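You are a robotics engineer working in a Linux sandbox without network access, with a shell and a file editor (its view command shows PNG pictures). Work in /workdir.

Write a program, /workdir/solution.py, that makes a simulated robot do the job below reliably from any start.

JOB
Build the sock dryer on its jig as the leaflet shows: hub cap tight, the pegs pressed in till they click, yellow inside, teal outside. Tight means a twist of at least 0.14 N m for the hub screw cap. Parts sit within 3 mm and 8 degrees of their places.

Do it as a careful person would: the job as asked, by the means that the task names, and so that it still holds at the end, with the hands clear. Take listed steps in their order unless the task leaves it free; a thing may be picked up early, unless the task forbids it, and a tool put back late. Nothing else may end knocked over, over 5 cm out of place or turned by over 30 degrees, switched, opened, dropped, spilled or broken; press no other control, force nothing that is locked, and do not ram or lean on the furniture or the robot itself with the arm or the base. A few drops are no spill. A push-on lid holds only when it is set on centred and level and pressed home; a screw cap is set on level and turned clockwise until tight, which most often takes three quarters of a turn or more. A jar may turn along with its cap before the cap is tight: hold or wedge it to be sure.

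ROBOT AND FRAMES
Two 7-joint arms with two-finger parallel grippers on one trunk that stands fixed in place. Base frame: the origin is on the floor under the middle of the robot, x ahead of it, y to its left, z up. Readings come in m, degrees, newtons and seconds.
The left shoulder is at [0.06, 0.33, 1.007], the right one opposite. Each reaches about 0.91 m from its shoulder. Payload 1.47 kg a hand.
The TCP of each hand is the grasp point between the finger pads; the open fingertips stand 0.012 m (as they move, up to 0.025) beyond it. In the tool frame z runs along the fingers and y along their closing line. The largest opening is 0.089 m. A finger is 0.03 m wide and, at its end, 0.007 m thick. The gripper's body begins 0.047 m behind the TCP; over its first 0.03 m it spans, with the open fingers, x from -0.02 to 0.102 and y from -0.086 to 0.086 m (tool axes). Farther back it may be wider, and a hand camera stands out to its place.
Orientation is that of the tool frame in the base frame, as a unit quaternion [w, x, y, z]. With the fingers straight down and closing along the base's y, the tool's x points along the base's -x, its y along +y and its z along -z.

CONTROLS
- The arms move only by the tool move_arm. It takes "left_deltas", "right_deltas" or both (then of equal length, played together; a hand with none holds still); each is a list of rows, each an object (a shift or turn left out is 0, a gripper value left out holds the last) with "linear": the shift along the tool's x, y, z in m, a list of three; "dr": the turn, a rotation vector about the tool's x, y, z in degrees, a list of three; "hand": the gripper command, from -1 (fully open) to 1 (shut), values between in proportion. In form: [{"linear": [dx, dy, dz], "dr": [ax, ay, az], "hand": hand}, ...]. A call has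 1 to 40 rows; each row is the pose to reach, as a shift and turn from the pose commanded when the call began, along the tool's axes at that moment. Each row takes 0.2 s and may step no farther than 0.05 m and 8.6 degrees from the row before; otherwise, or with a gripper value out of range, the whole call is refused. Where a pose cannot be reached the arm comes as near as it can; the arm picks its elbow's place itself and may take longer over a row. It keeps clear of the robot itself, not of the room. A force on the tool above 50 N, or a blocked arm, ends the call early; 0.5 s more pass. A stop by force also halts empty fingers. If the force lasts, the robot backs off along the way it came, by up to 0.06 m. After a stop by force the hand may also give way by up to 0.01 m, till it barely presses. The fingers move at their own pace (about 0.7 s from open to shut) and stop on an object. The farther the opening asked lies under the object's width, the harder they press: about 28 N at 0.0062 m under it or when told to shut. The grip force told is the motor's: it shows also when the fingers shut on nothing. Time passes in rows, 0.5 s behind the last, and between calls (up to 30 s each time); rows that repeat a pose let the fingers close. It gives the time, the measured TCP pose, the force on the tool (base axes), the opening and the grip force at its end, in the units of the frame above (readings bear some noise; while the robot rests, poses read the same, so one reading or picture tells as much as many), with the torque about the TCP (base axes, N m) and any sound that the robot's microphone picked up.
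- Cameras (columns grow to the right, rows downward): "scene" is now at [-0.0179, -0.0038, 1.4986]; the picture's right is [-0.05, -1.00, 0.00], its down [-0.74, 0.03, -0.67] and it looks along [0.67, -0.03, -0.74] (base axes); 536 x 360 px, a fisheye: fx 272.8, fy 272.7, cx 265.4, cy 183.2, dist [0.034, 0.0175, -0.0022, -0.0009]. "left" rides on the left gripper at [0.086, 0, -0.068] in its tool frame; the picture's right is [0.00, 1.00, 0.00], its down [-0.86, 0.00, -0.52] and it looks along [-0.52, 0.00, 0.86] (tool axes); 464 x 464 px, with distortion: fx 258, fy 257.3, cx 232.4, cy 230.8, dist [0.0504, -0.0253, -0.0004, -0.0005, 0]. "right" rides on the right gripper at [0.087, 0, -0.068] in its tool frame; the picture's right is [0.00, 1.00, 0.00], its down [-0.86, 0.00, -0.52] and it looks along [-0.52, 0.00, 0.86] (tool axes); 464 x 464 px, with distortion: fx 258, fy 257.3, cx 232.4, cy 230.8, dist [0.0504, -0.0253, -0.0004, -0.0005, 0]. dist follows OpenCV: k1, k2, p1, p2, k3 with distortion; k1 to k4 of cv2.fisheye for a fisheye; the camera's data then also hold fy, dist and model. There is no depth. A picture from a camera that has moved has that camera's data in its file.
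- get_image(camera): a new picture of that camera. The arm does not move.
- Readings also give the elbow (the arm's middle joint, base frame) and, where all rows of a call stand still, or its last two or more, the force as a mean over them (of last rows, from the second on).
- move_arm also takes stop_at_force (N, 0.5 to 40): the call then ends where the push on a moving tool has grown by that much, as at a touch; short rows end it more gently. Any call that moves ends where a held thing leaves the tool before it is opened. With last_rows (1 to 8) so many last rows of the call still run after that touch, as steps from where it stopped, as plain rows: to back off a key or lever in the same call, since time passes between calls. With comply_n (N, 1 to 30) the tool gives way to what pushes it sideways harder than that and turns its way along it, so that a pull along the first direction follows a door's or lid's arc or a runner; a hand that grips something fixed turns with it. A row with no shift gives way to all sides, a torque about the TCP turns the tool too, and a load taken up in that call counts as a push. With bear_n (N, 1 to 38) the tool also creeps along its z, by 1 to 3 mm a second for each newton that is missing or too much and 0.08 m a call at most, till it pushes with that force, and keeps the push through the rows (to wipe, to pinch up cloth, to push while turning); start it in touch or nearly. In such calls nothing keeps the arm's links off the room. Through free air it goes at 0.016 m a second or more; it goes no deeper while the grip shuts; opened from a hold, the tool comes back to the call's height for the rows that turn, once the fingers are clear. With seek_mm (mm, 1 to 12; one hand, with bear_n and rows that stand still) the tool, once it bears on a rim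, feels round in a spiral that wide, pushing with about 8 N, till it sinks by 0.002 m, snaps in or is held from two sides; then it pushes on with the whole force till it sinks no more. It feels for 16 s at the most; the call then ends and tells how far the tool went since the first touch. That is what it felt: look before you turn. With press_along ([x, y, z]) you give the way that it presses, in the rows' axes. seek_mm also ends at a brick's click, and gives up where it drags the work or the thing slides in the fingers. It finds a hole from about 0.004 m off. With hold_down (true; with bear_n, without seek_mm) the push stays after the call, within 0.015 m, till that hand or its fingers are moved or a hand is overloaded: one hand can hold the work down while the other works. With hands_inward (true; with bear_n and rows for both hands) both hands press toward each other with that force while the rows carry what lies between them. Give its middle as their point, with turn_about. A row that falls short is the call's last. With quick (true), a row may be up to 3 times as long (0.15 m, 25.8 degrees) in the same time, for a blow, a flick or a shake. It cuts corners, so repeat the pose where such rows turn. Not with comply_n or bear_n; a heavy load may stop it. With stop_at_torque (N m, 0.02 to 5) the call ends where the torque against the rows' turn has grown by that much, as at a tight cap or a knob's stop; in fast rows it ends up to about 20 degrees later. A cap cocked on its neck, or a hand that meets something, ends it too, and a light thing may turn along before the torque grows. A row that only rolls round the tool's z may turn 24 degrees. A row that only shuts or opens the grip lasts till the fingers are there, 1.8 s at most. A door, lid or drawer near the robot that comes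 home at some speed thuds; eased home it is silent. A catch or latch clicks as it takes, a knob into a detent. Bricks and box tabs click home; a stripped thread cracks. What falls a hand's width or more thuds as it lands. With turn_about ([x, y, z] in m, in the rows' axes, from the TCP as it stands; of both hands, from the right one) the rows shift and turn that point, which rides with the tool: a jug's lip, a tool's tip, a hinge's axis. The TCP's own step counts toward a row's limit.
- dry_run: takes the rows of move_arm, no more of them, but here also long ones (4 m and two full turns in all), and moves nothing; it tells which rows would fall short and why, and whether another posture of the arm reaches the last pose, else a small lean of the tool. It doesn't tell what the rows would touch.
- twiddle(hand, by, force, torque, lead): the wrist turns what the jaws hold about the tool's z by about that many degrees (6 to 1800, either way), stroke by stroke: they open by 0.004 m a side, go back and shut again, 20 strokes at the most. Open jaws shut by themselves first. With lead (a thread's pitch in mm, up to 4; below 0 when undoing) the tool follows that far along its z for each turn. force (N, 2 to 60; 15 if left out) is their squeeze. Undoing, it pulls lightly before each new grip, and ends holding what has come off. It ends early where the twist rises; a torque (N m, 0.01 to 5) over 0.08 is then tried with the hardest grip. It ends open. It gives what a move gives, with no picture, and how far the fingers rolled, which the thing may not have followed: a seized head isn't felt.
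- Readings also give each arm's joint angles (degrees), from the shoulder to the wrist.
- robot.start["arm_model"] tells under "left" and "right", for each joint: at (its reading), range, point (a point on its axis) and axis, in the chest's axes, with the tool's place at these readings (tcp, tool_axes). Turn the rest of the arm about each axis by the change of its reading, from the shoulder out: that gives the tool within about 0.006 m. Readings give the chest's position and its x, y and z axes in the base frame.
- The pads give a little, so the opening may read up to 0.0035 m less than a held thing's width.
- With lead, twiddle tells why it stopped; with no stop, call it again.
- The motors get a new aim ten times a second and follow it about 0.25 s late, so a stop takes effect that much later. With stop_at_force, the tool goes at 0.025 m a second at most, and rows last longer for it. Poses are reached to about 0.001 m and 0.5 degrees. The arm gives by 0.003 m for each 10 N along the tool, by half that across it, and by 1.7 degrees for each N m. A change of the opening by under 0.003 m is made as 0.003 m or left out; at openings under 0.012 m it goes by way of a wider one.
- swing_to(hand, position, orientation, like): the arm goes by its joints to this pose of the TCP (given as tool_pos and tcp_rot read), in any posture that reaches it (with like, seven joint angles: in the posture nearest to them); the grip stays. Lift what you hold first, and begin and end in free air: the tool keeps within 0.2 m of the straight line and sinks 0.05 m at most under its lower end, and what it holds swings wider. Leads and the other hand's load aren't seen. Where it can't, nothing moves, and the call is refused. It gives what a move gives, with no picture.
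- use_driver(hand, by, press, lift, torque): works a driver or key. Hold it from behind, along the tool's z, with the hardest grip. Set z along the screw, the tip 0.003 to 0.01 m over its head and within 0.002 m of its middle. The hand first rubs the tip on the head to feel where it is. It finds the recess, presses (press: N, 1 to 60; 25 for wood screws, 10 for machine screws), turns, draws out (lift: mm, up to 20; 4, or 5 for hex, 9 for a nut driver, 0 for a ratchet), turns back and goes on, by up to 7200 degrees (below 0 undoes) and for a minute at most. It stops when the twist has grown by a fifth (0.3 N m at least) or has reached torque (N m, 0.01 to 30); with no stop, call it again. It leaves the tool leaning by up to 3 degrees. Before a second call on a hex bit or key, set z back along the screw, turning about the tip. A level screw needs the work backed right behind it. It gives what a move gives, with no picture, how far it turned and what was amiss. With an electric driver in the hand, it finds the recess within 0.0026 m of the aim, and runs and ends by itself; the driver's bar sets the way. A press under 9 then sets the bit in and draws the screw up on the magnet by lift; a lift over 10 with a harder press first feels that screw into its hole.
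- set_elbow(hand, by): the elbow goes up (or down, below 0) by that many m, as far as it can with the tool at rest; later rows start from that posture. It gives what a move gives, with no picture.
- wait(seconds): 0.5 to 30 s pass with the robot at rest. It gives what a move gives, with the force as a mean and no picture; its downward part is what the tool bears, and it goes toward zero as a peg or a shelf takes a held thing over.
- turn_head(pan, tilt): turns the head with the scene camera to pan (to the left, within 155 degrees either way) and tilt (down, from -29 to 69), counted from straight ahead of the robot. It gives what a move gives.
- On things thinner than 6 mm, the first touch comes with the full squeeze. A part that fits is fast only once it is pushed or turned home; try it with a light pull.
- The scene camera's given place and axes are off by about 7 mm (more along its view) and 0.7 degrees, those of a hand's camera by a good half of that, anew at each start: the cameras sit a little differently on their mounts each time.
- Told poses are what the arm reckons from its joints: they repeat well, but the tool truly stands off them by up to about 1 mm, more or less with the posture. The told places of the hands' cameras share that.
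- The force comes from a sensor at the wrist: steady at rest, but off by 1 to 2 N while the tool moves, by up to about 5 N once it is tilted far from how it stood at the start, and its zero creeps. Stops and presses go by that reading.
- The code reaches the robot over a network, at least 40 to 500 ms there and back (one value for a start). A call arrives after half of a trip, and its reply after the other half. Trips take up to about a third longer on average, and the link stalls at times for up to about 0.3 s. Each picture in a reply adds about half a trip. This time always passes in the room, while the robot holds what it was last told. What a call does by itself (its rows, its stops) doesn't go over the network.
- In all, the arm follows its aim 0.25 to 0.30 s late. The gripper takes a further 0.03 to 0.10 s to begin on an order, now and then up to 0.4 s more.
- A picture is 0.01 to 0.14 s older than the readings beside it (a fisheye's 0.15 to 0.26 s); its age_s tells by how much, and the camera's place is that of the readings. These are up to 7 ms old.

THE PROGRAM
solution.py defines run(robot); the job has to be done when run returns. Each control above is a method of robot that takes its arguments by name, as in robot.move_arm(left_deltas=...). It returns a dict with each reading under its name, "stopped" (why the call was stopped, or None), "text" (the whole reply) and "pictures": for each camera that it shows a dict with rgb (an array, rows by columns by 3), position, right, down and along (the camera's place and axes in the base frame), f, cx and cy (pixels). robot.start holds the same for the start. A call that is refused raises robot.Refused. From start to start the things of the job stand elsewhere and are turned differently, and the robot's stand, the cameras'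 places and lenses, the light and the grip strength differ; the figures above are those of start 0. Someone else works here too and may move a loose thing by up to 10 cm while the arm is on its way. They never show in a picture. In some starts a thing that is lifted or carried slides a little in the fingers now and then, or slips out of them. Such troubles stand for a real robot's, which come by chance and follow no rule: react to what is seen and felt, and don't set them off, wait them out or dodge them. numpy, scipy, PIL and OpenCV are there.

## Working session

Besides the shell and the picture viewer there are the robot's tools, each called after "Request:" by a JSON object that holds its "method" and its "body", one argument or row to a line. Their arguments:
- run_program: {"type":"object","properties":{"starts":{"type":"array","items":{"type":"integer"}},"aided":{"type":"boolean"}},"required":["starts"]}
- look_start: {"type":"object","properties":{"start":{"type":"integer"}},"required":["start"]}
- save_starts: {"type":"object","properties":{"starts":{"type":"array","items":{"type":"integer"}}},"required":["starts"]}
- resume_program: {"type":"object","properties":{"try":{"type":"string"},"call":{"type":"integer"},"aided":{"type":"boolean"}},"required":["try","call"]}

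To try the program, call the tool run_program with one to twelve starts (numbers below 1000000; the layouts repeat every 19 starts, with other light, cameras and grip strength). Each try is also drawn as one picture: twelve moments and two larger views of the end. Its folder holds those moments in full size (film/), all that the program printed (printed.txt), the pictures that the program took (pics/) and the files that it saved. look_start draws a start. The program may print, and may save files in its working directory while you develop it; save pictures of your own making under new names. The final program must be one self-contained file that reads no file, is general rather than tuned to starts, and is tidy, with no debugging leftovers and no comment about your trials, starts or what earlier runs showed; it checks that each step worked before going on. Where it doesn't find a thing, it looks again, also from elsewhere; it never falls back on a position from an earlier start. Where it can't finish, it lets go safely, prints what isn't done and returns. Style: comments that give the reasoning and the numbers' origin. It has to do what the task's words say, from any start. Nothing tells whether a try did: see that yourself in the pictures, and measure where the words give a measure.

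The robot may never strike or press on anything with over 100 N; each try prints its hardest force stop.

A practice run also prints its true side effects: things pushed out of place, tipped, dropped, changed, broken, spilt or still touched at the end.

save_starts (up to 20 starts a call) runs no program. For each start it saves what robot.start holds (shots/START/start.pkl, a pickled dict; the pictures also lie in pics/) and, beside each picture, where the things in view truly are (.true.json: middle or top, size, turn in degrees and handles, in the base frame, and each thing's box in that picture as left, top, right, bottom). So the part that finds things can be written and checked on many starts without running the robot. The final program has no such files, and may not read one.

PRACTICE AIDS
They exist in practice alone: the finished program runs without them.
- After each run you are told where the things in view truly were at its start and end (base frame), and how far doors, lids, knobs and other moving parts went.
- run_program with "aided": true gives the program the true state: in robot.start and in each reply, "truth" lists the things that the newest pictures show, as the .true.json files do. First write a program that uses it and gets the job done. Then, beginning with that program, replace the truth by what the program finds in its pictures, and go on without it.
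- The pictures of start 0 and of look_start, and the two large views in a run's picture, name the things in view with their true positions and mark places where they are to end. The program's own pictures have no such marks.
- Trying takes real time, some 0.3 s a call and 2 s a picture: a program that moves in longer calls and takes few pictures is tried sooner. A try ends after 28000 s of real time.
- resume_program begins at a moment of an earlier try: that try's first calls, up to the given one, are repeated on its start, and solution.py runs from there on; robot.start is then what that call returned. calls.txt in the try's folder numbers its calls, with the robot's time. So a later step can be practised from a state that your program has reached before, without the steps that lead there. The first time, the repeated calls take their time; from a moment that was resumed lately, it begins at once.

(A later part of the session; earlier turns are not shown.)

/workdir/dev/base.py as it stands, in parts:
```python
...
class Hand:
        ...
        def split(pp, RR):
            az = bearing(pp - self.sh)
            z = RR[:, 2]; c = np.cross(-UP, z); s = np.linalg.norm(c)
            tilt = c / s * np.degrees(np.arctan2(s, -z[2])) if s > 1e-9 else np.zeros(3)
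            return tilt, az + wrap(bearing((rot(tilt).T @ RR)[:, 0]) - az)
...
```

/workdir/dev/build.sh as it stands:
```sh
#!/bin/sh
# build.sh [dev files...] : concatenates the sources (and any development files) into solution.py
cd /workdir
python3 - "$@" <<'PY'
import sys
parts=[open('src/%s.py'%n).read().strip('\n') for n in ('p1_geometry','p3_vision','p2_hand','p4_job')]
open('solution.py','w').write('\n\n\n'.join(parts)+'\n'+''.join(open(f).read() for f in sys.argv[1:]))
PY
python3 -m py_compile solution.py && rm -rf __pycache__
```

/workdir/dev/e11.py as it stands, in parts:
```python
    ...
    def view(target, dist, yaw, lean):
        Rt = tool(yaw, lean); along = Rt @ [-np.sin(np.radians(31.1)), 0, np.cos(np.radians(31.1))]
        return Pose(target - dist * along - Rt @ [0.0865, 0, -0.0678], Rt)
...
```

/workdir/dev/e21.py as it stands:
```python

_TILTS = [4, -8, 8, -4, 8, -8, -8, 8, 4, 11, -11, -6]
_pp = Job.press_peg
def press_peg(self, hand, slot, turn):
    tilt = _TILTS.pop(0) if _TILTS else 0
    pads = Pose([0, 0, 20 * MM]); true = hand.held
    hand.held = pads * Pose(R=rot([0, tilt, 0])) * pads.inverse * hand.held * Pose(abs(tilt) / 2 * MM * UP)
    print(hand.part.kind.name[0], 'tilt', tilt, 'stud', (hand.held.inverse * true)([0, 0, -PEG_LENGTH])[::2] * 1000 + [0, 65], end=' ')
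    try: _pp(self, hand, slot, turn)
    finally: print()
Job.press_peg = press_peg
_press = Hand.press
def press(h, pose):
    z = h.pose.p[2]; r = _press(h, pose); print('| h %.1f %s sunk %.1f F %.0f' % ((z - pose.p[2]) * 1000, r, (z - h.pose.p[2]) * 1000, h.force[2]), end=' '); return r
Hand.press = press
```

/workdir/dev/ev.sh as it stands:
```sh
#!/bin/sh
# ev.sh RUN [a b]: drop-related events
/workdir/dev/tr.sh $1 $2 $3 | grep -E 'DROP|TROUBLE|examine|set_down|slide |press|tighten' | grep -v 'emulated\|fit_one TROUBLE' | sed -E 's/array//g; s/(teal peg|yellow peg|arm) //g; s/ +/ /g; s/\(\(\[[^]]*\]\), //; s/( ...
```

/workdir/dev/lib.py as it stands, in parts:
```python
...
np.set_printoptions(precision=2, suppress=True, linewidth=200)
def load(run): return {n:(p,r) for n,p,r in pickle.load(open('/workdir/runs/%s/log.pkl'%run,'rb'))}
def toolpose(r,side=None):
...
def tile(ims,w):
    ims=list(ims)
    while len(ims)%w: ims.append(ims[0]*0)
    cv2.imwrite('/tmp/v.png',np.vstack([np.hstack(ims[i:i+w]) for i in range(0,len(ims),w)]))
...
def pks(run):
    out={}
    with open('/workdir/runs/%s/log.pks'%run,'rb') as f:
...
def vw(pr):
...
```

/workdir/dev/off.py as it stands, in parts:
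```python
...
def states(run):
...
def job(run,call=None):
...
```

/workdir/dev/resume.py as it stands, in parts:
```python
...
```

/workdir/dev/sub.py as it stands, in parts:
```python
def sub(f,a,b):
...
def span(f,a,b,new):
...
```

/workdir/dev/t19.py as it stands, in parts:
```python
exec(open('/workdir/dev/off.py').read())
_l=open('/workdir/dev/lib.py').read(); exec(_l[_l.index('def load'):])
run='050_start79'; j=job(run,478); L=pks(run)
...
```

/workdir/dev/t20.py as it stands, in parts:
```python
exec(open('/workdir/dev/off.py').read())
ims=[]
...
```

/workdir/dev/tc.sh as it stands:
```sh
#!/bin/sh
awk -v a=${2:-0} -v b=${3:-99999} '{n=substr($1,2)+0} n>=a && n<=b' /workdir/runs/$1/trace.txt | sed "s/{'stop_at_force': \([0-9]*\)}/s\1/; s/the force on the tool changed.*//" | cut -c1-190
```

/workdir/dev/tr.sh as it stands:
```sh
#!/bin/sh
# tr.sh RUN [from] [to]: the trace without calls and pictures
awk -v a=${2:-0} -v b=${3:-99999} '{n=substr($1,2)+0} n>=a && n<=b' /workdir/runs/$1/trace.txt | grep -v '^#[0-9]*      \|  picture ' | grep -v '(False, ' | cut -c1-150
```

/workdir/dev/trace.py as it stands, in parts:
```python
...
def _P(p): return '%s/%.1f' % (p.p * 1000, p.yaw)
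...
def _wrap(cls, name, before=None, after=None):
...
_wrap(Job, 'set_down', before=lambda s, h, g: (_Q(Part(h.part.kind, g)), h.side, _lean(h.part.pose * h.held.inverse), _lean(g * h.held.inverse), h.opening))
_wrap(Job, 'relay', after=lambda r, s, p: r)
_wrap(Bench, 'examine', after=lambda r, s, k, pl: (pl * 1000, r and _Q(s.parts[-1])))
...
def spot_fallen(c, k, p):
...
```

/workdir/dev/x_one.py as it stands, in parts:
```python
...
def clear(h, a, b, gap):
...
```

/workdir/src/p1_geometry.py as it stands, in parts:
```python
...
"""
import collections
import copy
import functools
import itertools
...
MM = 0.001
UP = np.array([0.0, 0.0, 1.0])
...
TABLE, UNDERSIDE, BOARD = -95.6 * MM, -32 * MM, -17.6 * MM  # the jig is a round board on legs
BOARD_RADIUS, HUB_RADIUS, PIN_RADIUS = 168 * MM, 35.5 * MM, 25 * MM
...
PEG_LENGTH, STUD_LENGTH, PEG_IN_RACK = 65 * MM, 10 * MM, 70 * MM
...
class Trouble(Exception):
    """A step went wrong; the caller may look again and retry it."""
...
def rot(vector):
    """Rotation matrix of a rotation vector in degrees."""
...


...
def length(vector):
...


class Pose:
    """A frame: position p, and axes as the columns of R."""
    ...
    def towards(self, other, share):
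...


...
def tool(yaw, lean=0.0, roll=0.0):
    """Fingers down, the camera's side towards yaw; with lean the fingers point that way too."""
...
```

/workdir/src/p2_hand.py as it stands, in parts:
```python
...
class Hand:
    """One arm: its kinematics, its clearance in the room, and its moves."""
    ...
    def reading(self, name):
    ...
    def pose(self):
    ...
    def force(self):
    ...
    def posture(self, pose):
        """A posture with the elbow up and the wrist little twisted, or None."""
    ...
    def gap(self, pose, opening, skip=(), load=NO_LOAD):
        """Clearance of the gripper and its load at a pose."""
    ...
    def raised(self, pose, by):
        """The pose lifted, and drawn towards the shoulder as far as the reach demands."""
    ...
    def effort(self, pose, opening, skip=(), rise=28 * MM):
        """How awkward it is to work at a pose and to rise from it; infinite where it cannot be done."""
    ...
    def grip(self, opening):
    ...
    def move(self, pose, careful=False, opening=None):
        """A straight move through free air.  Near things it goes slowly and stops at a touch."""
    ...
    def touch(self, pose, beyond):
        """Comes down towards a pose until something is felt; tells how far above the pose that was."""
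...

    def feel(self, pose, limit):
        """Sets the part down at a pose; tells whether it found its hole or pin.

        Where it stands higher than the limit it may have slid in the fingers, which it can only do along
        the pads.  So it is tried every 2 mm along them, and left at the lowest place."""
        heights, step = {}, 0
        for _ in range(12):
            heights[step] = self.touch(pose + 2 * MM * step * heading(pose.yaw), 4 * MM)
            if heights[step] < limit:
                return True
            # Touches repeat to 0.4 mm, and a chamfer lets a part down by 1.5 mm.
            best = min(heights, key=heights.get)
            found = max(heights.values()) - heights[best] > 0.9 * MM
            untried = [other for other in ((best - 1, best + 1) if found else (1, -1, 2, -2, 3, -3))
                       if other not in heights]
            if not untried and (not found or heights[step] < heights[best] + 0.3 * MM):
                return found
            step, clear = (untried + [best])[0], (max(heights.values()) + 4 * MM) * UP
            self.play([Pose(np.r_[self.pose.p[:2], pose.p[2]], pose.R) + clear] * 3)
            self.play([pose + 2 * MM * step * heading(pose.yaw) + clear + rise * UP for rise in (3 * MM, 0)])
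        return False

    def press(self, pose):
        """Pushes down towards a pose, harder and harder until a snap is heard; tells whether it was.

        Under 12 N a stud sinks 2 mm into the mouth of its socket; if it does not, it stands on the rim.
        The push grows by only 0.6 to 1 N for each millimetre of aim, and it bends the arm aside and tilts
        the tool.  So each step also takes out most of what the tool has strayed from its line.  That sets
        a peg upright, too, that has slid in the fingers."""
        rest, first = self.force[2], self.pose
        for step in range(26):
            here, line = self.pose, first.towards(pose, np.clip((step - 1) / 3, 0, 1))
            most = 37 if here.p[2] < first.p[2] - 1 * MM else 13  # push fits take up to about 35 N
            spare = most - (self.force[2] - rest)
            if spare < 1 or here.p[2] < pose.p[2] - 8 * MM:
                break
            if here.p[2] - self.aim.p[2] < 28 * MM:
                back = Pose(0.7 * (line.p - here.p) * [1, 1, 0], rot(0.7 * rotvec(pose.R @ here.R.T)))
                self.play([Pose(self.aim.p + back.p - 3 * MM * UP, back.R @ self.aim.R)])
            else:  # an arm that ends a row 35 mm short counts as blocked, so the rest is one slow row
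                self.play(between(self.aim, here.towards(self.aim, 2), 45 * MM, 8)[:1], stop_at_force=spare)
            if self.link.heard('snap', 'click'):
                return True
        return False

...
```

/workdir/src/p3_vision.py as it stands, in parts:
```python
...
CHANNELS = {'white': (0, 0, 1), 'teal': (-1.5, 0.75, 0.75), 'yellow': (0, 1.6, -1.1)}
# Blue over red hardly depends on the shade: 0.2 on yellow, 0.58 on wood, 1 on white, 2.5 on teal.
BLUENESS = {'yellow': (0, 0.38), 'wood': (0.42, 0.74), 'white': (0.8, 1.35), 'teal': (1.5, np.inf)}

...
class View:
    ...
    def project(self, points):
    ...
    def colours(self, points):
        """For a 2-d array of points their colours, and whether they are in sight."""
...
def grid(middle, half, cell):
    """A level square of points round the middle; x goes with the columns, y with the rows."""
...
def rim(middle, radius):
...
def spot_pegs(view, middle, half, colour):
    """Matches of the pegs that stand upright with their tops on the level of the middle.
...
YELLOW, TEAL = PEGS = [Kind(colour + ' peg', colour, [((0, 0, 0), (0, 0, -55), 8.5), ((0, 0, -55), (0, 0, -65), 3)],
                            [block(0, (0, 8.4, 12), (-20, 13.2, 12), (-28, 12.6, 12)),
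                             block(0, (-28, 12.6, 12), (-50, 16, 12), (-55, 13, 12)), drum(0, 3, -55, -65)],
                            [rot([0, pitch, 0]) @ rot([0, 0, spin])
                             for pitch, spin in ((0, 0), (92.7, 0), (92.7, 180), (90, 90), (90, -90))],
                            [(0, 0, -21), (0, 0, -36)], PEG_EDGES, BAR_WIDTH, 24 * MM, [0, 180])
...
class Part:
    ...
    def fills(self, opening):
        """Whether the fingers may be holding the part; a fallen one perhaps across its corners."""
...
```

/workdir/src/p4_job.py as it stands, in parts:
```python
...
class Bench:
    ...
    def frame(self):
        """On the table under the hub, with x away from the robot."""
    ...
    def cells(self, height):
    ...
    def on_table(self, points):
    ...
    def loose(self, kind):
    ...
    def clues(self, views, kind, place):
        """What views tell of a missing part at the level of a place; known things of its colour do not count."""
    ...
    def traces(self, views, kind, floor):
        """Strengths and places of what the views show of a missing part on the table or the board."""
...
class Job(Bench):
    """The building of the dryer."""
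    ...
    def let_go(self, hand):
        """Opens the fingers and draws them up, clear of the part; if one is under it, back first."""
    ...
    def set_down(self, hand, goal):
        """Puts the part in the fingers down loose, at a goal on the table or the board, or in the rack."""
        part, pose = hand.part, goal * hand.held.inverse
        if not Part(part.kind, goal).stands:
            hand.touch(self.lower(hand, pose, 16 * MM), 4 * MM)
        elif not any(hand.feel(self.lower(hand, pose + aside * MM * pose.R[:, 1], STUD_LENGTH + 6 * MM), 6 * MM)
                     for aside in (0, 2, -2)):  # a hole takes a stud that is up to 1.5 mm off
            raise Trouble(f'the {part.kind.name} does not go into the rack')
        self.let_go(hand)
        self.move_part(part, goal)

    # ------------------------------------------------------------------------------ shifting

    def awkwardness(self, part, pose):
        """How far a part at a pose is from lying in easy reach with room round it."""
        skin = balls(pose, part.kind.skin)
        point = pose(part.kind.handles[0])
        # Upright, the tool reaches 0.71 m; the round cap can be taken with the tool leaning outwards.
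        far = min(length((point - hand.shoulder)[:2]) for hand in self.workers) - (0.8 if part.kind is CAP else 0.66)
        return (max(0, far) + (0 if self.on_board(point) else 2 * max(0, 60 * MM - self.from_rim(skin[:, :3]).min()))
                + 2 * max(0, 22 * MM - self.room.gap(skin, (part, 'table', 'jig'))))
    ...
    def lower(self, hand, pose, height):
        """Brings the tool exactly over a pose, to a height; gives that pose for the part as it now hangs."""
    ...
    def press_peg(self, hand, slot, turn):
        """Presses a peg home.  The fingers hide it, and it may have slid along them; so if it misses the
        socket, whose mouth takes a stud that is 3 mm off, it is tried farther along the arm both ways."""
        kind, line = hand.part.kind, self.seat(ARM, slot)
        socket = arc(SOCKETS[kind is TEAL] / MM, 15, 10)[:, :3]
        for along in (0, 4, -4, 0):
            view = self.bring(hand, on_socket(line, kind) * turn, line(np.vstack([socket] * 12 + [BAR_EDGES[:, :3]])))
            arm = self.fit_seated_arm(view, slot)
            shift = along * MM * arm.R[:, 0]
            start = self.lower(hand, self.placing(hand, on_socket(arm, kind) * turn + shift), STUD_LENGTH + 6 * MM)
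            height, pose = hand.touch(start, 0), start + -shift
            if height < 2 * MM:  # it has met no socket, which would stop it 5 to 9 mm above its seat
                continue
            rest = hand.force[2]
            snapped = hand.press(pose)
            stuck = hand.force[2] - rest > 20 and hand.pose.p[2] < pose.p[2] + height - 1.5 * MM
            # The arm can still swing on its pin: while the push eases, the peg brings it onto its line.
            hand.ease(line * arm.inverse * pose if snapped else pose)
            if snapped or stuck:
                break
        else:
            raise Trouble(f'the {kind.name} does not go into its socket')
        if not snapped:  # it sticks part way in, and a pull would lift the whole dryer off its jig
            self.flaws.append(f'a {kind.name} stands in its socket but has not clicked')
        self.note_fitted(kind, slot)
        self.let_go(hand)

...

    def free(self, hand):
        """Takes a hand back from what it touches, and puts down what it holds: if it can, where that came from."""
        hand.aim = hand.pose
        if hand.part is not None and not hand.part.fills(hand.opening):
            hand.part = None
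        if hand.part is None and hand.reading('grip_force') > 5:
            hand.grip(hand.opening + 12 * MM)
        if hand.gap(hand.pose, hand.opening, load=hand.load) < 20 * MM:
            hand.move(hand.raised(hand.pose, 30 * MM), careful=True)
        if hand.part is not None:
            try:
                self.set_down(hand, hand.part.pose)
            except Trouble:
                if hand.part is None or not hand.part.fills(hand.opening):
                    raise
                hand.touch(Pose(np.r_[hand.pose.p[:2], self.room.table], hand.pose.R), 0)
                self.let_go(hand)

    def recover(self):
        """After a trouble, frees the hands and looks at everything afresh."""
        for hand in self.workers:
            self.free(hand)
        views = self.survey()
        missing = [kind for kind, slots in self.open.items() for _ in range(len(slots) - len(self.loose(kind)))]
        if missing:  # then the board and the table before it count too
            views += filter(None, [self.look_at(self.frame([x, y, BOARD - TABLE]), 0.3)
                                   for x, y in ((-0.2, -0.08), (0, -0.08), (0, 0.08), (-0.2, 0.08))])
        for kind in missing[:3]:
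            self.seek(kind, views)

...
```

Request:
{"method": "resume_program", "body": {
  "try": "049_start86",
  "call": 383
}}

```text
start 86: the program ran to its end; ended at 3769 s after 2180 calls; force stops 0; side effects: none; picture: runs/052_start86/film.png
truly, at the start (base frame, m): sock dryer arm middle [0.509, 0.247, 0.739], turned 93.0 degrees; sock dryer arm middle [0.597, 0.317, 0.739], turned 81.0 degrees; sock dryer arm middle [0.662, 0.347, 0.739], turned 79.0 degrees; sock dryer arm middle [0.72, 0.311, 0.739], turned 88.0 degrees; sock dryer arm middle [0.765, 0.347, 0.739], turned 86.0 degrees; sock dryer arm middle [0.859, 0.297, 0.739], turned 89.0 degrees; yellow sock peg middle [0.604, -0.228, 0.767], turned 0.0 degrees; teal sock peg middle [0.712, -0.228, 0.767], turned 0.0 degrees; yellow sock peg middle [0.604, -0.27, 0.767], turned 0.0 degrees; teal sock peg middle [0.712, -0.27, 0.767], turned 0.0 degrees; yellow sock peg middle [0.604, -0.312, 0.767], turned 0.0 degrees; teal sock peg middle [0.712, -0.312, 0.767], turned 0.0 degrees; yellow sock peg middle [0.658, -0.228, 0.767], turned 0.0 degrees; teal sock peg middle [0.766, -0.228, 0.767], turned 0.0 degrees; yellow sock peg middle [0.658, -0.27, 0.767], turned 0.0 degrees; teal sock peg middle [0.766, -0.27, 0.767], turned 0.0 degrees
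truly, at the end (base frame, m): sock dryer arm middle [0.71, -0.06, 0.817], turned -91.0 degrees; sock dryer arm middle [0.788, 0.076, 0.817], turned 32.0 degrees; sock dryer arm middle [0.788, -0.015, 0.817], turned -30.0 degrees; sock dryer arm middle [0.709, 0.12, 0.817], turned 91.0 degrees; sock dryer arm middle [0.633, -0.013, 0.817], turned -152.0 degrees; sock dryer arm middle [0.634, 0.074, 0.817], turned 150.0 degrees; yellow sock peg middle [0.613, -0.226, 0.752], turned 179.0 degrees; yellow sock peg middle [0.79, -0.016, 0.846], turned -30.0 degrees; teal sock peg middle [0.712, -0.27, 0.767], turned 0.0 degrees; yellow sock peg middle [0.709, 0.122, 0.846], turned 90.0 degrees; teal sock peg middle [0.712, -0.312, 0.767], turned 0.0 degrees; yellow sock peg middle [0.632, 0.075, 0.846], turned -30.0 degrees; yellow sock peg middle [0.71, -0.064, 0.846], turned 90.0 degrees; yellow sock peg middle [0.79, 0.077, 0.846], turned 30.0 degrees; teal sock peg middle [0.766, -0.312, 0.767], turned 0.0 degrees; hub screw cap middle [0.711, 0.029, 0.836], turned -87.0 degrees
y tilt 4 stud [-3.9 -1.4] | h 9.9 False sunk -0.1 F 14 | h 8.5 True sunk 7.7 F 22 
y tilt -8 stud [ 8.  -4.4] | h 12.8 False sunk -0.3 F 15 | h 10.9 False sunk 0.3 F 15 | h 12.7 False sunk 0.2 F 16 | h 13.5 False sunk 0.4 F 16 
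Looking again, as the yellow peg does not go into its socket.
y tilt 8 stud [-7.8 -2.5] | h 12.0 False sunk 0.3 F 15 | h 11.7 False sunk 0.3 F 14 | h 9.9 False sunk 0.3 F 15 | h 11.8 False sunk 0.3 F 14 
Looking again, as the yellow peg does not go into its socket.
y tilt -4 stud [ 4.  -2.3] | h 10.7 False sunk 0.2 F 16 | h 11.3 False sunk 0.4 F 14 | h 8.6 True sunk 7.5 F 17 
y tilt 8 stud [-7.2 -2.2] 
Looking again, as the yellow peg is held so that it cannot be fitted.
y tilt -8 stud [ 7.4 -4.8] | h 13.8 False sunk 0.1 F 14 | h 12.1 False sunk 0.0 F 16 | h 13.7 False sunk 0.1 F 14 | h 14.3 False sunk 0.4 F 15 
Looking again, as the yellow peg does not go into its socket.
y tilt -8 stud [ 7.3 -4.8] | h 14.9 False sunk -0.2 F 15 | h 12.9 False sunk 0.1 F 16 | h 14.3 False sunk -0.1 F 15 | h 14.7 False sunk 0.2 F 15 
Looking again, as the yellow peg does not go into its socket.
y tilt 8 stud [-7.4 -2.2] | h 12.4 False sunk 0.1 F 15 
Looking again, as the yellow peg is held so that it cannot be fitted.
y tilt 4 stud [-3.9 -1.3] | h 10.3 False sunk 0.1 F 15 | h 7.7 True sunk 7.7 F 19 
y tilt 11 stud [-8.  -4.2] | h 14.3 False sunk 0.0 F 14 | h 13.0 False sunk 0.1 F 14 | h 14.0 False sunk 0.0 F 14 | h 14.3 False sunk -0.1 F 14 
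Looking again, as the yellow peg does not go into its socket.
y tilt -11 stud [ 8.2 -5.6] | h 14.8 False sunk 0.1 F 13 | h 14.3 False sunk 0.0 F 14 | h 12.8 False sunk 0.4 F 15 | h 14.6 False sunk 0.3 F 13 
Looking again, as the yellow peg does not go into its socket.
y tilt -6 stud [ 4.7 -3.4] | h 12.4 False sunk 0.3 F 14 | h 9.4 True sunk 6.3 F 16 
y tilt 0 stud [-0.  0.] | h 8.7 False sunk 0.1 F 15 | h 4.9 True sunk 6.0 F 15 
Looking again, as no yellow peg is in sight.
Looking again, as no yellow peg is in sight.
Looking again, as no yellow peg is in sight.
Looking again, as no yellow peg is in sight.
Looking again, as no yellow peg is in sight.
Giving up, as no yellow peg is in sight.
Not done: 1 x yellow peg still to be fitted; 6 x teal peg still to be fitted.
```

```bash
cd /workdir; dev/tr.sh 052_start86 | grep 'plan ->\|TROUBLE\|set_down\|touch\|examine\|spot_fallen\|survey\|measure' | grep -v 'fit_one TROUBLE' | sed -E "s/yellow peg/y/; s/array//; s/ +/ /g; s/touch -> /t/; s/'//g" | cut -c1-105 | awk '{printf "%s%s", ($2 ~ /^t[-0-9]/ ? " " : "\n"), ($2 ~ /^t[-0-9]/ ? $2 : $0)}' | sed -n '1,75p'
```

```text
#383 plan -> (y, right, [ 604.1 -311.6 799.3]/-0.1, slot 90, yaw -0, lean, 48, 0)
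#392 measure -> (True, [ 604.4 -312.2 799.4]/0.3) t9.9 t8.5
#442 plan -> (y, right, [ 604.3 -269.8 799.1]/0.3, slot -30, yaw 0, lean, 48, 0)
#449 measure -> (True, [ 604.4 -270. 799. ]/0.5) t12.8 t10.9 t12.7 t13.5
#524 set_down (y [ 604.4 -270. 761.7] rest0 yaw 1, right, 56, 56, 0.012) t14.9 t14.8 t14.6 t14.8 t14.6 t14.9 t14.3 t14.7 t14.7 t14.6 t14.8 t14.5 t14.7 t14.3 t14.7 t14.7 t14.7 t14.6 t14.9 t14.7 t14.6
#622 set_down TROUBLE the y does not go into the rack t83.8
#657 survey -> t t t y y y t y t t
#713 spot_fallen 5 0.86 0.96 4s
#713 examine -> (([ 592.9, -274.9, 729.1]), y [ 589.1 -273.2 763.5] rest0 askew [-0.6 -0. 0.8] yaw -170)
#719 measure -> (True, [ 568. -277.3 793.9]/-169.0)
#723 set_down (y [ 604.4 -312.2 762.1] rest0 yaw 120, right, 0, -35, 0.012) t10.0 t9.9 t0.3
#746 plan -> (y, right, [ 603.7 -312.4 799. ]/-60.3, slot -30, yaw -60, lean, 48, 0)
#752 measure -> (True, [ 603.4 -312.8 799.2]/-60.1) t12.0 t11.7 t9.9 t11.8
#826 set_down (y [ 603.4 -312.8 762. ] rest0 yaw -60, right, 40, 40, 0.012) t12.6 t12.4 t12.4 t12.0 t12.3 t3.3
#886 survey -> y y t t y t t t y t y
#886 plan -> (y, right, [ 604. -312. 799.2]/-60.4, slot -30, yaw -60, lean, 51, 0)
#895 measure -> (True, [ 604. -312.8 799.2]/-60.2) t10.7 t11.3 t8.6
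#957 plan -> (y, right, [ 604.2 -227.8 799.2]/0.4, slot 30, yaw 0, lean, 36, 0)
#963 measure -> (True, [ 604.1 -228.2 799.2]/-0.8)
#977 set_down (y [ 604.1 -228.2 761.9] rest0 yaw -1, right, 28, 28, 0.012) t12.4 t12.2 t12.3 t12.0 t12.2 t2.9
#1037 survey -> t t t y y y t y t t
#1037 plan -> (y, right, [ 604.1 -228.1 799.2]/-0.3, slot 30, yaw -0, lean, 36, 0)
#1046 measure -> (True, [ 604.3 -228.2 799.2]/-1.3) t13.8 t12.1 t13.7 t14.3
#1123 set_down (y [ 604.3 -228.2 761.9] rest0 yaw -1, right, 44, 44, 0.012) t15.1 t15.1 t14.9 t14.9 t14.8 t15.2 t13.6 t5.3
#1192 survey -> t t y y t y t y t t
#1192 plan -> (y, right, [ 604.1 -228.3 799.2]/-0.9, slot 30, yaw -1, lean, 36, 0)
#1201 measure -> (True, [ 604.2 -228.4 799.9]/-1.3) t14.9 t12.9 t14.3 t14.7
#1278 set_down (y [ 604.2 -228.4 762.7] rest0 yaw -1, right, 44, 44, 0.012) t15.0 t14.8 t15.0 t14.8 t14.6 t14.8 t13.5 t5.6
#1348 survey -> t t t y y t y y t t
#1348 plan -> (y, right, [ 604.1 -228.2 799.2]/-1.2, slot 30, yaw -1, lean, 39, 0)
#1357 measure -> (True, [ 604.2 -228.5 799.8]/-1.0) t12.4
#1388 set_down (y [ 604.2 -228.5 762.6] rest0 yaw -1, right, 31, 31, 0.012) t12.3 t12.2 t12.4 t12.0 t12.4 t11.8 t12.4 t12.2 t12.4 t12.2 t12.1 t12.2 t12.0 t12.2 t12.2 t12.3 t12.2 t11.9 t11.9 t11.7 t12.1
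#1482 set_down TROUBLE the y does not go into the rack t84.6
#1516 survey -> t t y t t y t t y
#1572 spot_fallen 5 0.51 0.81 3s
#1572 examine -> (([ 640.9, -227.8, 729.1]), False)
#1572 plan -> (y, right, [ 658.3 -311.6 799.3]/-0.1, slot 30, yaw -0, lean, 45, 0)
#1580 measure -> (True, [ 658.1 -312.1 799.5]/0.0) t10.3 t7.7
#1630 plan -> (y, right, [ 658.3 -269.6 799.2]/-0.2, slot -90, yaw -0, lean, 9, 180)
#1636 measure -> (True, [ 658.3 -271.8 799.7]/-0.2) t14.3 t13.0 t14.0 t14.3
#1706 set_down (y [ 658.3 -271.8 762.4] rest0 yaw -0, right, -2, -2, 0.012) t14.3 t14.2 t14.4 t13.8 t14.5 t13.6 t14.3 t5.6
#1775 survey -> t t t t t y y t
#1830 spot_fallen 5 0.50 0.82 3s
#1830 examine -> (([ 640.9, -227.8, 729.1]), False)
#1830 plan -> (y, right, [ 658.2 -270.7 799.2]/1.2, slot -90, yaw 1, lean, 12, 180)
#1837 measure -> (True, [ 657.5 -269. 798.7]/0.8) t14.8 t14.3 t12.8 t14.6
#1907 set_down (y [ 657.5 -269. 761.5] rest0 yaw 1, right, 23, 23, 0.012) t15.7 t15.9 t15.6 t15.8 t15.6 t15.6 t15.2 t15.7 t15.8 t15.5 t15.6 t15.6 t15.6 t14.6 t6.9 t15.6 t6.9
#2015 survey -> t t t y t t y t
#2070 spot_fallen 5 0.41 0.73 3s
#2070 examine -> (([ 640.9, -227.8, 729.1]), False)
#2070 plan -> (y, right, [ 657.9 -270. 799.1]/-0.7, slot -90, yaw -1, lean, 18, 180)
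#2077 measure -> (True, [ 657.9 -270.3 798.8]/0.1) t12.4 t9.4
#2121 plan -> (y, right, [ 658.2 -227.8 799.1]/-0.6, slot 150, yaw -1, lean, 9, 180)
#2126 measure -> (True, [ 655.3 -225.6 798.9]/-3.2) t8.7 t4.9
#2168 plan -> None
#2197 survey -> t t t t t t
#2251 spot_fallen 5 0.41 0.81 3s
#2251 examine -> (([ 590.8, -225. , 729.1]), False)
#2251 plan -> None
#2280 survey -> t t t t t t
#2335 spot_fallen 5 0.13 0.88 3s
#2335 examine -> (([ 640.9, -227.8, 729.1]), False)
#2335 plan -> None
#2364 survey -> t t t t t t
#2418 spot_fallen 5 0.39 0.77 3s
#2418 examine -> (([ 590.8, -225. , 729.1]), False)
#2418 plan -> None
#2447 survey -> t t t t t t
#2471 plan -> None
#2502 survey -> t t t t t t
#2556 spot_fallen 5 0.40 0.81 3s
#2556 examine -> (([ 590.8, -225. , 729.1]), False)
#2556 plan -> None
```

```bash
cd /workdir && dev/tc.sh 052_start86 2225 2252 | grep picture | tr '\n' ' '; cat > dev/t21.py <<'E'
exec(open('/workdir/dev/off.py').read())
_l=open('/workdir/dev/lib.py').read(); exec(_l[_l.index('def load'):])
run='052_start86'; S=states(run); j=job(run,min(S,key=lambda k:abs(k-2251))); L=pks(run)
ns=[n for n in L if 2225<n<=2251][-5:]; print(ns)
views=[vw(L[n]) for n in ns]; place=np.array([590.8,-225,729.1])*MM
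tr=j.traces(views,YELLOW,TABLE); print([('%.1f'%s,np.int32(p*1000).tolist()) for s,p in tr])
cl=j.clues(views,YELLOW,place); m=spot_fallen(cl,YELLOW,tr[0][1]); print(m.score,m.seen,m.value(YELLOW.middle)*1000,m.value.R[2])
ims=[]
for n,c in zip(ns,cl):
    im=np.uint8(np.clip(c.view.rgb[...,::-1]*250,0,255)); im[c.votes>0,2]=255; im[c.view.clear==0,0]=160
    for u in c.view.project(m.value(YELLOW.corners)): cv2.circle(im,tuple(np.int32(u).tolist()),1,(255,255,255),-1)
    u=np.clip(np.int32(c.view.project(np.array([.613,-.226,.752]))),80,384); ims.append(cv2.resize(im[u[1]-80:u[1]+80,u[0]-80:u[0]+80],(320,320)))
tile(ims,5)
E
python3 dev/t21.py
```

```text
#2229   picture right #2233   picture right #2237   picture right #2244   picture right #2251   picture right [2229, 2233, 2237, 2244, 2251]
[('1.4', [600, -224, 729]), ('0.2', [784, -81, 729])]
0.4114316 0.8119253 [ 607.7 -226.   750. ] [-1.  -0.  -0.1]
```

View /tmp/v.png

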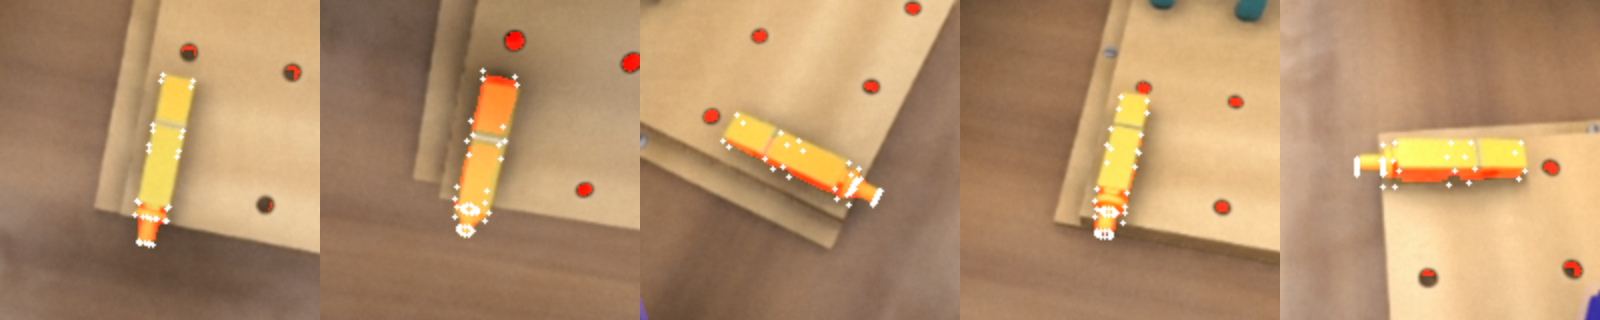

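```bash
cd /workdir && cat >> dev/t21.py <<'E'
for n,c in zip(ns,cl):
    v=c.view; pts=m.value([[0,0,-10*MM],[0,0,-35*MM],[0,0,-45*MM]])+6*MM*UP
    rgb=v.colours(pts[None])[0][0]; w=L[n][1]['white']
    wood=v.colours(np.array([[[.63,-.25,.745],[.56,-.2,.73]]]))[0][0]
    print(n,'raw',np.int32(rgb[1]*w),'B/R',np.round(rgb[:,2]/rgb[:,0],2).tolist(),'B/G',np.round(rgb[:,2]/rgb[:,1],2).tolist(),'wood B/R',np.round(wood[:,2]/wood[:,0],2).tolist(),'B/G',np.round(wood[:,2]/wood[:,1],2).tolist(), np.int32(wood[0]*w))
print(w)
E
python3 dev/t21.py | tail -6 | sed -E 's/(\.[0-9]{2})[0-9]+/\1/g'
```

```text
2229 raw [250 211  88] B/R [0.34, 0.41, 0.40] B/G [0.40, 0.46, 0.46] wood B/R [0.63, 0.63] B/G [0.75, 0.81] [226 180 123]
2233 raw [234 185  73] B/R [0.30, 0.37, 0.37] B/G [0.36, 0.43, 0.43] wood B/R [0.62, 0.58] B/G [0.75, 0.76] [184 145  99]
2237 raw [242 190  62] B/R [0.34, 0.30, 0.30] B/G [0.38, 0.36, 0.37] wood B/R [0.61, 0.67] B/G [0.72, 0.83] [226 179 117]
2244 raw [255 219  84] B/R [0.37, 0.38, 0.38] B/G [0.40, 0.43, 0.43] wood B/R [0.60, 0.58] B/G [0.72, 0.76] [239 186 121]
2251 raw [254 235  93] B/R [0.36, 0.43, 0.46] B/G [0.38, 0.43, 0.46] wood B/R [0.62, 0.68] B/G [0.74, 0.83] [244 191 129]
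[251.4 235.8 213.8]
```

```bash
cd /workdir && cat > dev/t22.py <<'E'
exec(open('/workdir/dev/lib.py').read())
import glob
for d in sorted(glob.glob('/workdir/runs/0[45][0679]_start*/log.pks')+glob.glob('/workdir/runs/037_start*/log.pks')):
    run=d.split('/')[-2]
    if run[:3] in('040','047') or int(run.split('start')[1])%19==6 : continue
    out=[]
    with open(d,'rb') as f:
        while len(out)<7:
            try: n,p,r=pickle.load(f)
            except EOFError: break
            if r.get('hub') and int(n)>50 and not np.isscalar(r['white']): out.append(vw((p,r)))
    if not out: continue
    res=[]
    for mid,half in (([.62,-.46,.73],.07),([.80,.47,.73],.03),([.71,.13,.808],.03),([.685,-.25,.745],.008)):
        b=[]
        for v in out:
            rgb,seen=v.colours(grid(np.array(mid),half,2*MM)); b+=list((rgb[...,2]/np.maximum(rgb[...,0],.01))[seen])
        res.append('%.2f/%.2f'%tuple(np.percentile(b,[2,50])) if b else '   -     ')
    print(run[-3:].strip('t'),*res,end=' | ')
E
python3 dev/t22.py | fold -w 184
```

```text
65    -      0.52/0.58 0.56/0.62    -      | 66    -      0.53/0.62 0.57/0.63    -      | 67    -      0.53/0.58 0.57/0.62    -      | 68    -      0.54/0.59 0.57/0.62 0.61/0.62 | 69  
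  -      0.54/0.62 0.59/0.65    -      | 70    -      0.54/0.59 0.58/0.63    -      | 71    -      0.55/0.59 0.58/0.63    -      | 72    -      0.55/0.60 0.58/0.64    -      | 73    - 
     0.54/0.58 0.56/0.64    -      | 74    -      0.53/0.59 0.57/0.63 0.61/0.62 | 75    -      0.53/0.59 0.56/0.63 0.60/0.61 | 76    -      0.54/0.58 0.58/0.63    -      | 77    -     
 0.53/0.58 0.58/0.63 0.62/0.63 | 78 0.88/0.93 0.52/0.58 0.57/0.62 0.58/0.60 | 79 0.33/0.61 0.54/0.58 0.58/0.63 0.57/0.60 | 80    -      0.54/0.59 0.57/0.63    -      | 81    -      0.5
4/0.59 0.57/0.63 0.57/0.60 | 83    -      0.53/0.58 0.57/0.63    -      | 84 0.49/0.89 0.52/0.59 0.57/0.62 0.58/0.60 | 85 0.46/0.60 0.53/0.62 0.57/0.63 0.58/0.61 | 86 0.52/0.61 0.54/0.
58 0.59/0.63 0.20/0.61 | 87 0.53/0.61 0.53/0.58 0.58/0.62 0.25/0.61 | 88 0.52/0.60 0.53/0.59 0.58/0.62 0.26/0.61 | 89 0.51/0.59 0.54/0.60 0.60/0.64 0.22/0.60 | 90 0.53/0.61 0.53/0.58 0
.59/0.62 0.33/0.61 | 91 0.51/0.60 0.53/0.58 0.59/0.63 0.20/0.60 | 70 0.52/0.59 0.54/0.59 0.59/0.63 0.23/0.61 | 77 0.53/0.61 0.53/0.58 0.59/0.63 0.18/0.61 | 79 0.52/0.60 0.54/0.59 0.59/
0.63 0.20/0.60 | 80 0.52/0.60 0.54/0.59 0.59/0.63 0.18/0.61 | 83 0.51/0.60 0.54/0.58 0.59/0.63 0.14/0.60 | 
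```

```bash
cd /workdir && python3 - <<'E'
exec(open('dev/sub.py').read())
sub('v','''# Blue over red hardly depends on the shade: 0.2 on yellow, 0.58 on wood, 1 on white, 2.5 on teal.
BLUENESS = {'yellow': (0, 0.38), 'wood': (0.42, 0.74),''','''# Blue over red hardly depends on the shade: 0.2 to 0.45 on yellow, 0.6 on wood, 1 on white, 2.5 on teal.
BLUENESS = {'yellow': (0, 0.45), 'wood': (0.48, 0.74),''')
E
python3 dev/t21.py | sed -n 2,3p
cat > dev/t23.py <<'E'
exec(open('/workdir/dev/off.py').read())
_l=open('/workdir/dev/lib.py').read(); exec(_l[_l.index('def load'):])
import re
run=sys.argv[1]; S=states(run); j=job(run,min(S)); L=pks(run); ns=[n for n in L if n<=min(S)+1][-6:]
res=[]
for hi in (0.38,0.45):
    BLUENESS['yellow']=(0,hi); r=[]
    for n in ns:
        ms=[m for m in spot_pegs(vw(L[n]), j.frame.p + PEG_IN_RACK * UP, 0.45, 'yellow') if length((m.value.p - j.frame.p)[:2]) > BOARD_RADIUS]
        good=sum(min(length(m.value.p-p.pose.p) for p in j.loose(YELLOW))<3*MM for m in ms)
        if ms: r.append('%d+%d'%(good,len(ms)-good))
    res.append(' '.join(r))
print(run,len(j.loose(YELLOW)),' || '.join(res))
E
for r in 049_start86 049_start87 049_start88 049_start89 049_start90 049_start91 050_start63 050_start70 050_start77 050_start79 050_start80 050_start83; do python3 dev/t23.py $r & done | sort; nproc
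```

```text
[('2.2', [605, -224, 729]), ('1.1', [618, -53, 729]), ('0.5', [789, -81, 729])]
0.8655192 0.9509015 [ 608.1 -226.1  753. ] [-1.  0. -0.]
049_start86 6 6+0 6+0 || 6+0 6+0
049_start87 6 6+0 6+0 || 6+0 6+0
049_start88 6 6+0 6+0 || 6+0 6+0
049_start89 6 6+0 6+0 || 6+0 6+0
049_start90 6 6+0 6+0 || 6+0 6+0
049_start91 6 6+0 6+0 || 6+0 6+0
050_start63 6 6+0 5+0 || 6+0 5+0
050_start70 6 6+0 6+0 || 6+0 6+0
050_start77 6 6+0 6+0 || 6+0 6+0
050_start79 6 6+0 6+0 || 6+0 6+0
050_start80 6 6+0 6+0 || 6+0 6+0
050_start83 6 6+0 6+0 || 6+0 6+0
2
```

```bash
cd /workdir && python3 - <<'E'
exec(open('dev/sub.py').read())
span('h','        rest, first = self.force[2], self.pose\n','            if spare < 1','''        rest, first, sunk = self.force[2], self.pose, 0
        for _ in range(26):
            here = self.pose
            sunk += here.p[2] < first.p[2] - 1 * MM
            line = first.towards(pose, min(1, sunk / 3))
            spare = (37 if sunk else 13) - (self.force[2] - rest)  # push fits take up to about 35 N
''')
sub('h','''        the tool.  So each step also takes out most of what the tool has strayed from its line.  That sets
        a peg upright, too, that has slid in the fingers."""''','''        the tool.  So each step also takes out most of what the tool has strayed from its line.  Once the
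        stud is in the mouth, that line moves over to the pose, which sets upright a peg that has slid."""''')
sub('h','def feel(self, pose, limit):','def feel(self, pose, limit, steps=3):')
sub('h','''        the pads.  So it is tried every 2 mm along them, and left at the lowest place."""
        heights, step = {}, 0
        for _ in range(12):''','''        the pads.  So it is tried so many steps of 2 mm both ways along them, and left at the lowest place."""
        heights, step = {}, 0
        for _ in range(2 * steps + 6):''')
sub('h','''            untried = [other for other in ((best - 1, best + 1) if found else (1, -1, 2, -2, 3, -3))
                       if other not in heights]
''','''            others = (best - 1, best + 1) if found else sorted(range(steps, -steps - 1, -1), key=abs)
            untried = [other for other in others if other not in heights]
''')
sub('j','STUD_LENGTH + 6 * MM), 6 * MM)\n','STUD_LENGTH + 6 * MM), 6 * MM, 5)\n')
sub('j','for along in (0, 4, -4, 0):','for along in (0, 4, -4, 8, -8):')
sub('j','''    # ------------------------------------------------------------------------------ shifting
''','''    def lay_aside(self, hand):
        """Puts the part in the fingers down on the nearest free piece of table, where it may well topple."""
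        lowest = min((hand.pose * hand.held)(hand.part.kind.corners), key=lambda corner: corner[2])
        for place in sorted(self.cells(0)[::6, ::6].reshape(-1, 3), key=lambda place: length(place - lowest)):
            pose, around = hand.pose + (place - lowest), rim(place, PEG_LENGTH)
            if (self.room.gap(np.r_[place, PEG_LENGTH - 30 * MM][None], ['table']) > 30 * MM and self.on_table(around)
                    and hand.effort(pose, hand.part.kind.opening) < np.inf and hand.posture(pose) is not None):
                hand.touch(self.lower(hand, pose, 16 * MM), 10 * MM)
                return self.let_go(hand)
        raise Trouble('no piece of the table is free')

    # ------------------------------------------------------------------------------ shifting
''')
span('j','    def free(self, hand):','    def recover(self)','''    def back_off(self, hand):
        """Takes a hand back from what it touches; tells whether it still holds a part."""
        hand.aim = hand.pose
        if hand.part is not None and not hand.part.fills(hand.opening):
            hand.part = None
        if hand.part is None and hand.reading('grip_force') > 5:
            hand.grip(hand.opening + 12 * MM)
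        if hand.gap(hand.pose, hand.opening, load=hand.load) < 20 * MM:
            hand.move(hand.raised(hand.pose, 30 * MM), careful=True)
        return hand.part is not None

    def free(self, hand):
        """Empties a hand: its part goes back where it came from, or else onto free table, or else straight down."""
        for put_down in (lambda: self.set_down(hand, hand.part.pose), lambda: self.lay_aside(hand)):
            if not self.back_off(hand):
                return
            with contextlib.suppress(Trouble):
                return put_down()
        if self.back_off(hand):
            hand.touch(Pose(np.r_[hand.pose.p[:2], self.room.table], hand.pose.R), 0)
            self.let_go(hand)

''')
sub('g','import collections\n','import collections\nimport contextlib\n')
sub('t',"_wrap(Job, 'relay',","_wrap(Job, 'lay_aside', after=lambda r, s, h: _P(h.pose))\n_wrap(Job, 'relay',")
E
cat > dev/e21.py <<'E'

_TILTS = [-8, 8, 99, 0, 6, -8, 11, -4, 99]
_pp = Job.press_peg
_feel = Hand.feel
_BAD = []
def press_peg(self, hand, slot, turn):
    tilt = _TILTS.pop(0) if _TILTS else 0
    if tilt == 99:
        _BAD.append(1); raise Trouble('emulated')
    pads = Pose([0, 0, 20 * MM]); true = hand.held
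    hand.held = pads * Pose(R=rot([0, tilt, 0])) * pads.inverse * hand.held * Pose(abs(tilt) / 2 * MM * UP)
    print(hand.part.kind.name[0], 'tilt', tilt, 'stud', (hand.held.inverse * true)([0, 0, -PEG_LENGTH])[::2] * 1000 + [0, 65], end=' ')
    try: _pp(self, hand, slot, turn)
    finally: print()
Job.press_peg = press_peg
_sd = Job.set_down
def set_down(s, h, g):
    if _BAD:
        _BAD.clear(); s.lower(h, g * h.held.inverse, 16 * MM); raise Trouble('emulated rack')
    _sd(s, h, g)
Job.set_down = set_down
_press = Hand.press
def press(h, pose):
    z = h.pose.p[2]; r = _press(h, pose); print('| h %.1f %s sunk %.1f F %.0f' % ((z - pose.p[2]) * 1000, r, (z - h.pose.p[2]) * 1000, h.force[2]), end=' '); return r
Hand.press = press
E
python3 dev/resume.py 049_start86 383 dev/e21.py
```

```text
(no output)
```

Request:
{"method": "resume_program", "body": {
  "try": "049_start86",
  "call": 383
}}

```text
start 86: the program ran to its end; ended at 2461 s after 1280 calls; force stops 0; side effects: none; picture: runs/053_start86/film.png
truly, at the start (base frame, m): sock dryer arm middle [0.509, 0.247, 0.739], turned 93.0 degrees; sock dryer arm middle [0.597, 0.317, 0.739], turned 81.0 degrees; sock dryer arm middle [0.662, 0.347, 0.739], turned 79.0 degrees; sock dryer arm middle [0.72, 0.311, 0.739], turned 88.0 degrees; sock dryer arm middle [0.765, 0.347, 0.739], turned 86.0 degrees; sock dryer arm middle [0.859, 0.297, 0.739], turned 89.0 degrees; yellow sock peg middle [0.604, -0.228, 0.767], turned 0.0 degrees; teal sock peg middle [0.712, -0.228, 0.767], turned 0.0 degrees; yellow sock peg middle [0.604, -0.27, 0.767], turned 0.0 degrees; teal sock peg middle [0.712, -0.27, 0.767], turned 0.0 degrees; yellow sock peg middle [0.604, -0.312, 0.767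], turned 0.0 degrees; teal sock peg middle [0.712, -0.312, 0.767], turned 0.0 degrees; yellow sock peg middle [0.658, -0.228, 0.767], turned 0.0 degrees; teal sock peg middle [0.766, -0.228, 0.767], turned 0.0 degrees; yellow sock peg middle [0.658, -0.27, 0.767], turned 0.0 degrees; teal sock peg middle [0.766, -0.27, 0.767], turned 0.0 degrees
truly, at the end (base frame, m): sock dryer arm middle [0.71, -0.059, 0.817], turned -90.0 degrees; sock dryer arm middle [0.788, 0.075, 0.817], turned 30.0 degrees; sock dryer arm middle [0.788, -0.015, 0.817], turned -30.0 degrees; sock dryer arm middle [0.71, 0.12, 0.817], turned 90.0 degrees; sock dryer arm middle [0.632, -0.015, 0.817], turned -150.0 degrees; sock dryer arm middle [0.633, 0.075, 0.817], turned 150.0 degrees; yellow sock peg middle [0.629, -0.016, 0.846], turned -149.0 degrees; teal sock peg middle [0.844, -0.048, 0.846], turned -32.0 degrees; yellow sock peg middle [0.79, -0.016, 0.846], turned -29.0 degrees; teal sock peg middle [0.71, 0.186, 0.846], turned 90.0 degrees; yellow sock peg middle [0.71, 0.122, 0.846], turned 89.0 degrees; teal sock peg middle [0.576, -0.047, 0.846], turned 30.0 degrees; yellow sock peg middle [0.631, 0.077, 0.846], turned -29.0 degrees; teal sock peg middle [0.577, 0.108, 0.846], turned -30.0 degrees; teal sock peg middle [0.71, -0.124, 0.846], turned 90.0 degrees; yellow sock peg middle [0.79, 0.077, 0.846], turned 30.0 degrees
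y tilt -8 stud [ 7.9 -4.3] | h 13.9 False sunk 0.0 F 14 | h 12.1 False sunk 0.3 F 14 | h 14.1 False sunk 0.3 F 15 | h 11.7 False sunk 0.2 F 15 | h 11.9 True sunk 8.3 F 22 
y tilt 8 stud [-7.9 -2.5] | h 12.1 False sunk 0.0 F 15 | h 11.2 False sunk 0.0 F 16 | h 9.7 False sunk -0.1 F 15 | h 9.4 True sunk 7.3 F 18 
Looking again, as emulated.
y tilt 0 stud [-0.  0.] | h 7.2 True sunk 8.0 F 17 
y tilt 6 stud [-4.4 -2.4] | h 11.8 False sunk -0.1 F 14 | h 12.1 False sunk 0.0 F 13 | h 9.1 True sunk 6.7 F 15 
y tilt -8 stud [ 5.9 -4. ] | h 13.0 False sunk 0.0 F 13 | h 9.2 True sunk 6.1 F 17 
y tilt 11 stud [-7.7 -4.8] | h 14.5 False sunk 0.1 F 16 | h 12.7 False sunk 0.0 F 16 | h 13.5 False sunk 0.0 F 16 | h 12.5 False sunk 0.1 F 13 
Looking again, as the yellow peg is held so that it cannot be fitted.
y tilt -4 stud [-2.8 -1.9] | h 12.1 False sunk 0.1 F 17 | h 9.2 True sunk 7.1 F 15 
Looking again, as emulated.
t tilt 0 stud [0. 0.] | h 7.5 True sunk 8.0 F 21 
t tilt 0 stud [-0. -0.] | h 8.1 True sunk 8.1 F 20 
t tilt 0 stud [0. 0.] | h 6.6 True sunk 7.7 F 17 
t tilt 0 stud [0. 0.] | h 6.5 True sunk 7.3 F 15 
t tilt 0 stud [0. 0.] | h 7.3 True sunk 8.4 F 20 
t tilt 0 stud [0. 0.] | h 7.8 True sunk 9.0 F 19 
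The sock dryer is built.
```

```bash
cd /workdir; dev/ev.sh 053_start86 | grep -v 'press ->\|press_peg' | head -20; dev/tr.sh 053_start86 | grep lay_aside; dev/build.sh dev/trace.py
```

```text
#673 examine -> '[ 879 -189 739] rest3 askew [-0 0 0 ] yaw 161')
#824 slide ('[ 914 -201 739]/70.4', ([-39.4, -6.9, 0 ]), 0.025, 'tilt 45 yaw -5')
#848 examine -> '[ 842 -195 737] rest3 askew [-0 0 0] yaw 160')
#848 slide -> [ 874 -208 739]/70.4
#848 slide ('[ 877 -208 740]/67.9', ([ -0., -40., 0]), 0.025, 'tilt 24 yaw 10')
#869 examine -> '[ 840 -237 738] rest3 askew [-0 0 0 ] yaw 161')
#869 slide -> [ 877 -248 740]/67.9
#869 slide ('[ 875 -248 739]/70.7', ([ 3.5, -19.7, 0 ]), 0.025, 'tilt 24 yaw 7')
#890 examine -> '[ 843 -256 737] rest3 askew [-0 0 0] yaw 162')
#890 slide -> [ 879 -268 739]/70.7
#890 slide ('[ 878 -267 740]/70.3', ([ -7.8, -44.3, 0 ]), 0.025, 'tilt 24 yaw 20')
#913 examine -> '[ 834 -302 738] rest3 askew [0 0 0] yaw 163')
#913 slide -> [ 870 -312 740]/70.3
#913 slide ('[ 870 -312 741]/74.7', ([ -7.8, -44.3, 0 ]), 0.025, 'tilt 24 yaw -13')
#938 examine -> '[ 829 -344 734] rest3 askew [0 0 0] yaw 163')
#938 slide -> [ 862 -357 741]/74.7
#938 slide ('[ 864 -354 737]/74.9', ([-34.5, -28.9, 0 ]), 0.025, 'tilt 24 yaw -33')
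#974 examine -> '[ 797 -376 739 ] rest1 askew [-0 -0 0 ] yaw 161')
#974 slide -> [ 830 -383 737]/74.9
#974 slide ('[ 832 -388 739]/-106.7', ([-45., 0., 0]), 0.025, 'tilt 12 yaw -19')
#604 lay_aside -> [ 842.3 -164.3  838.7]/0.0
#1356 lay_aside -> [ 839.9 -374.8  839.6]/-0.3
```

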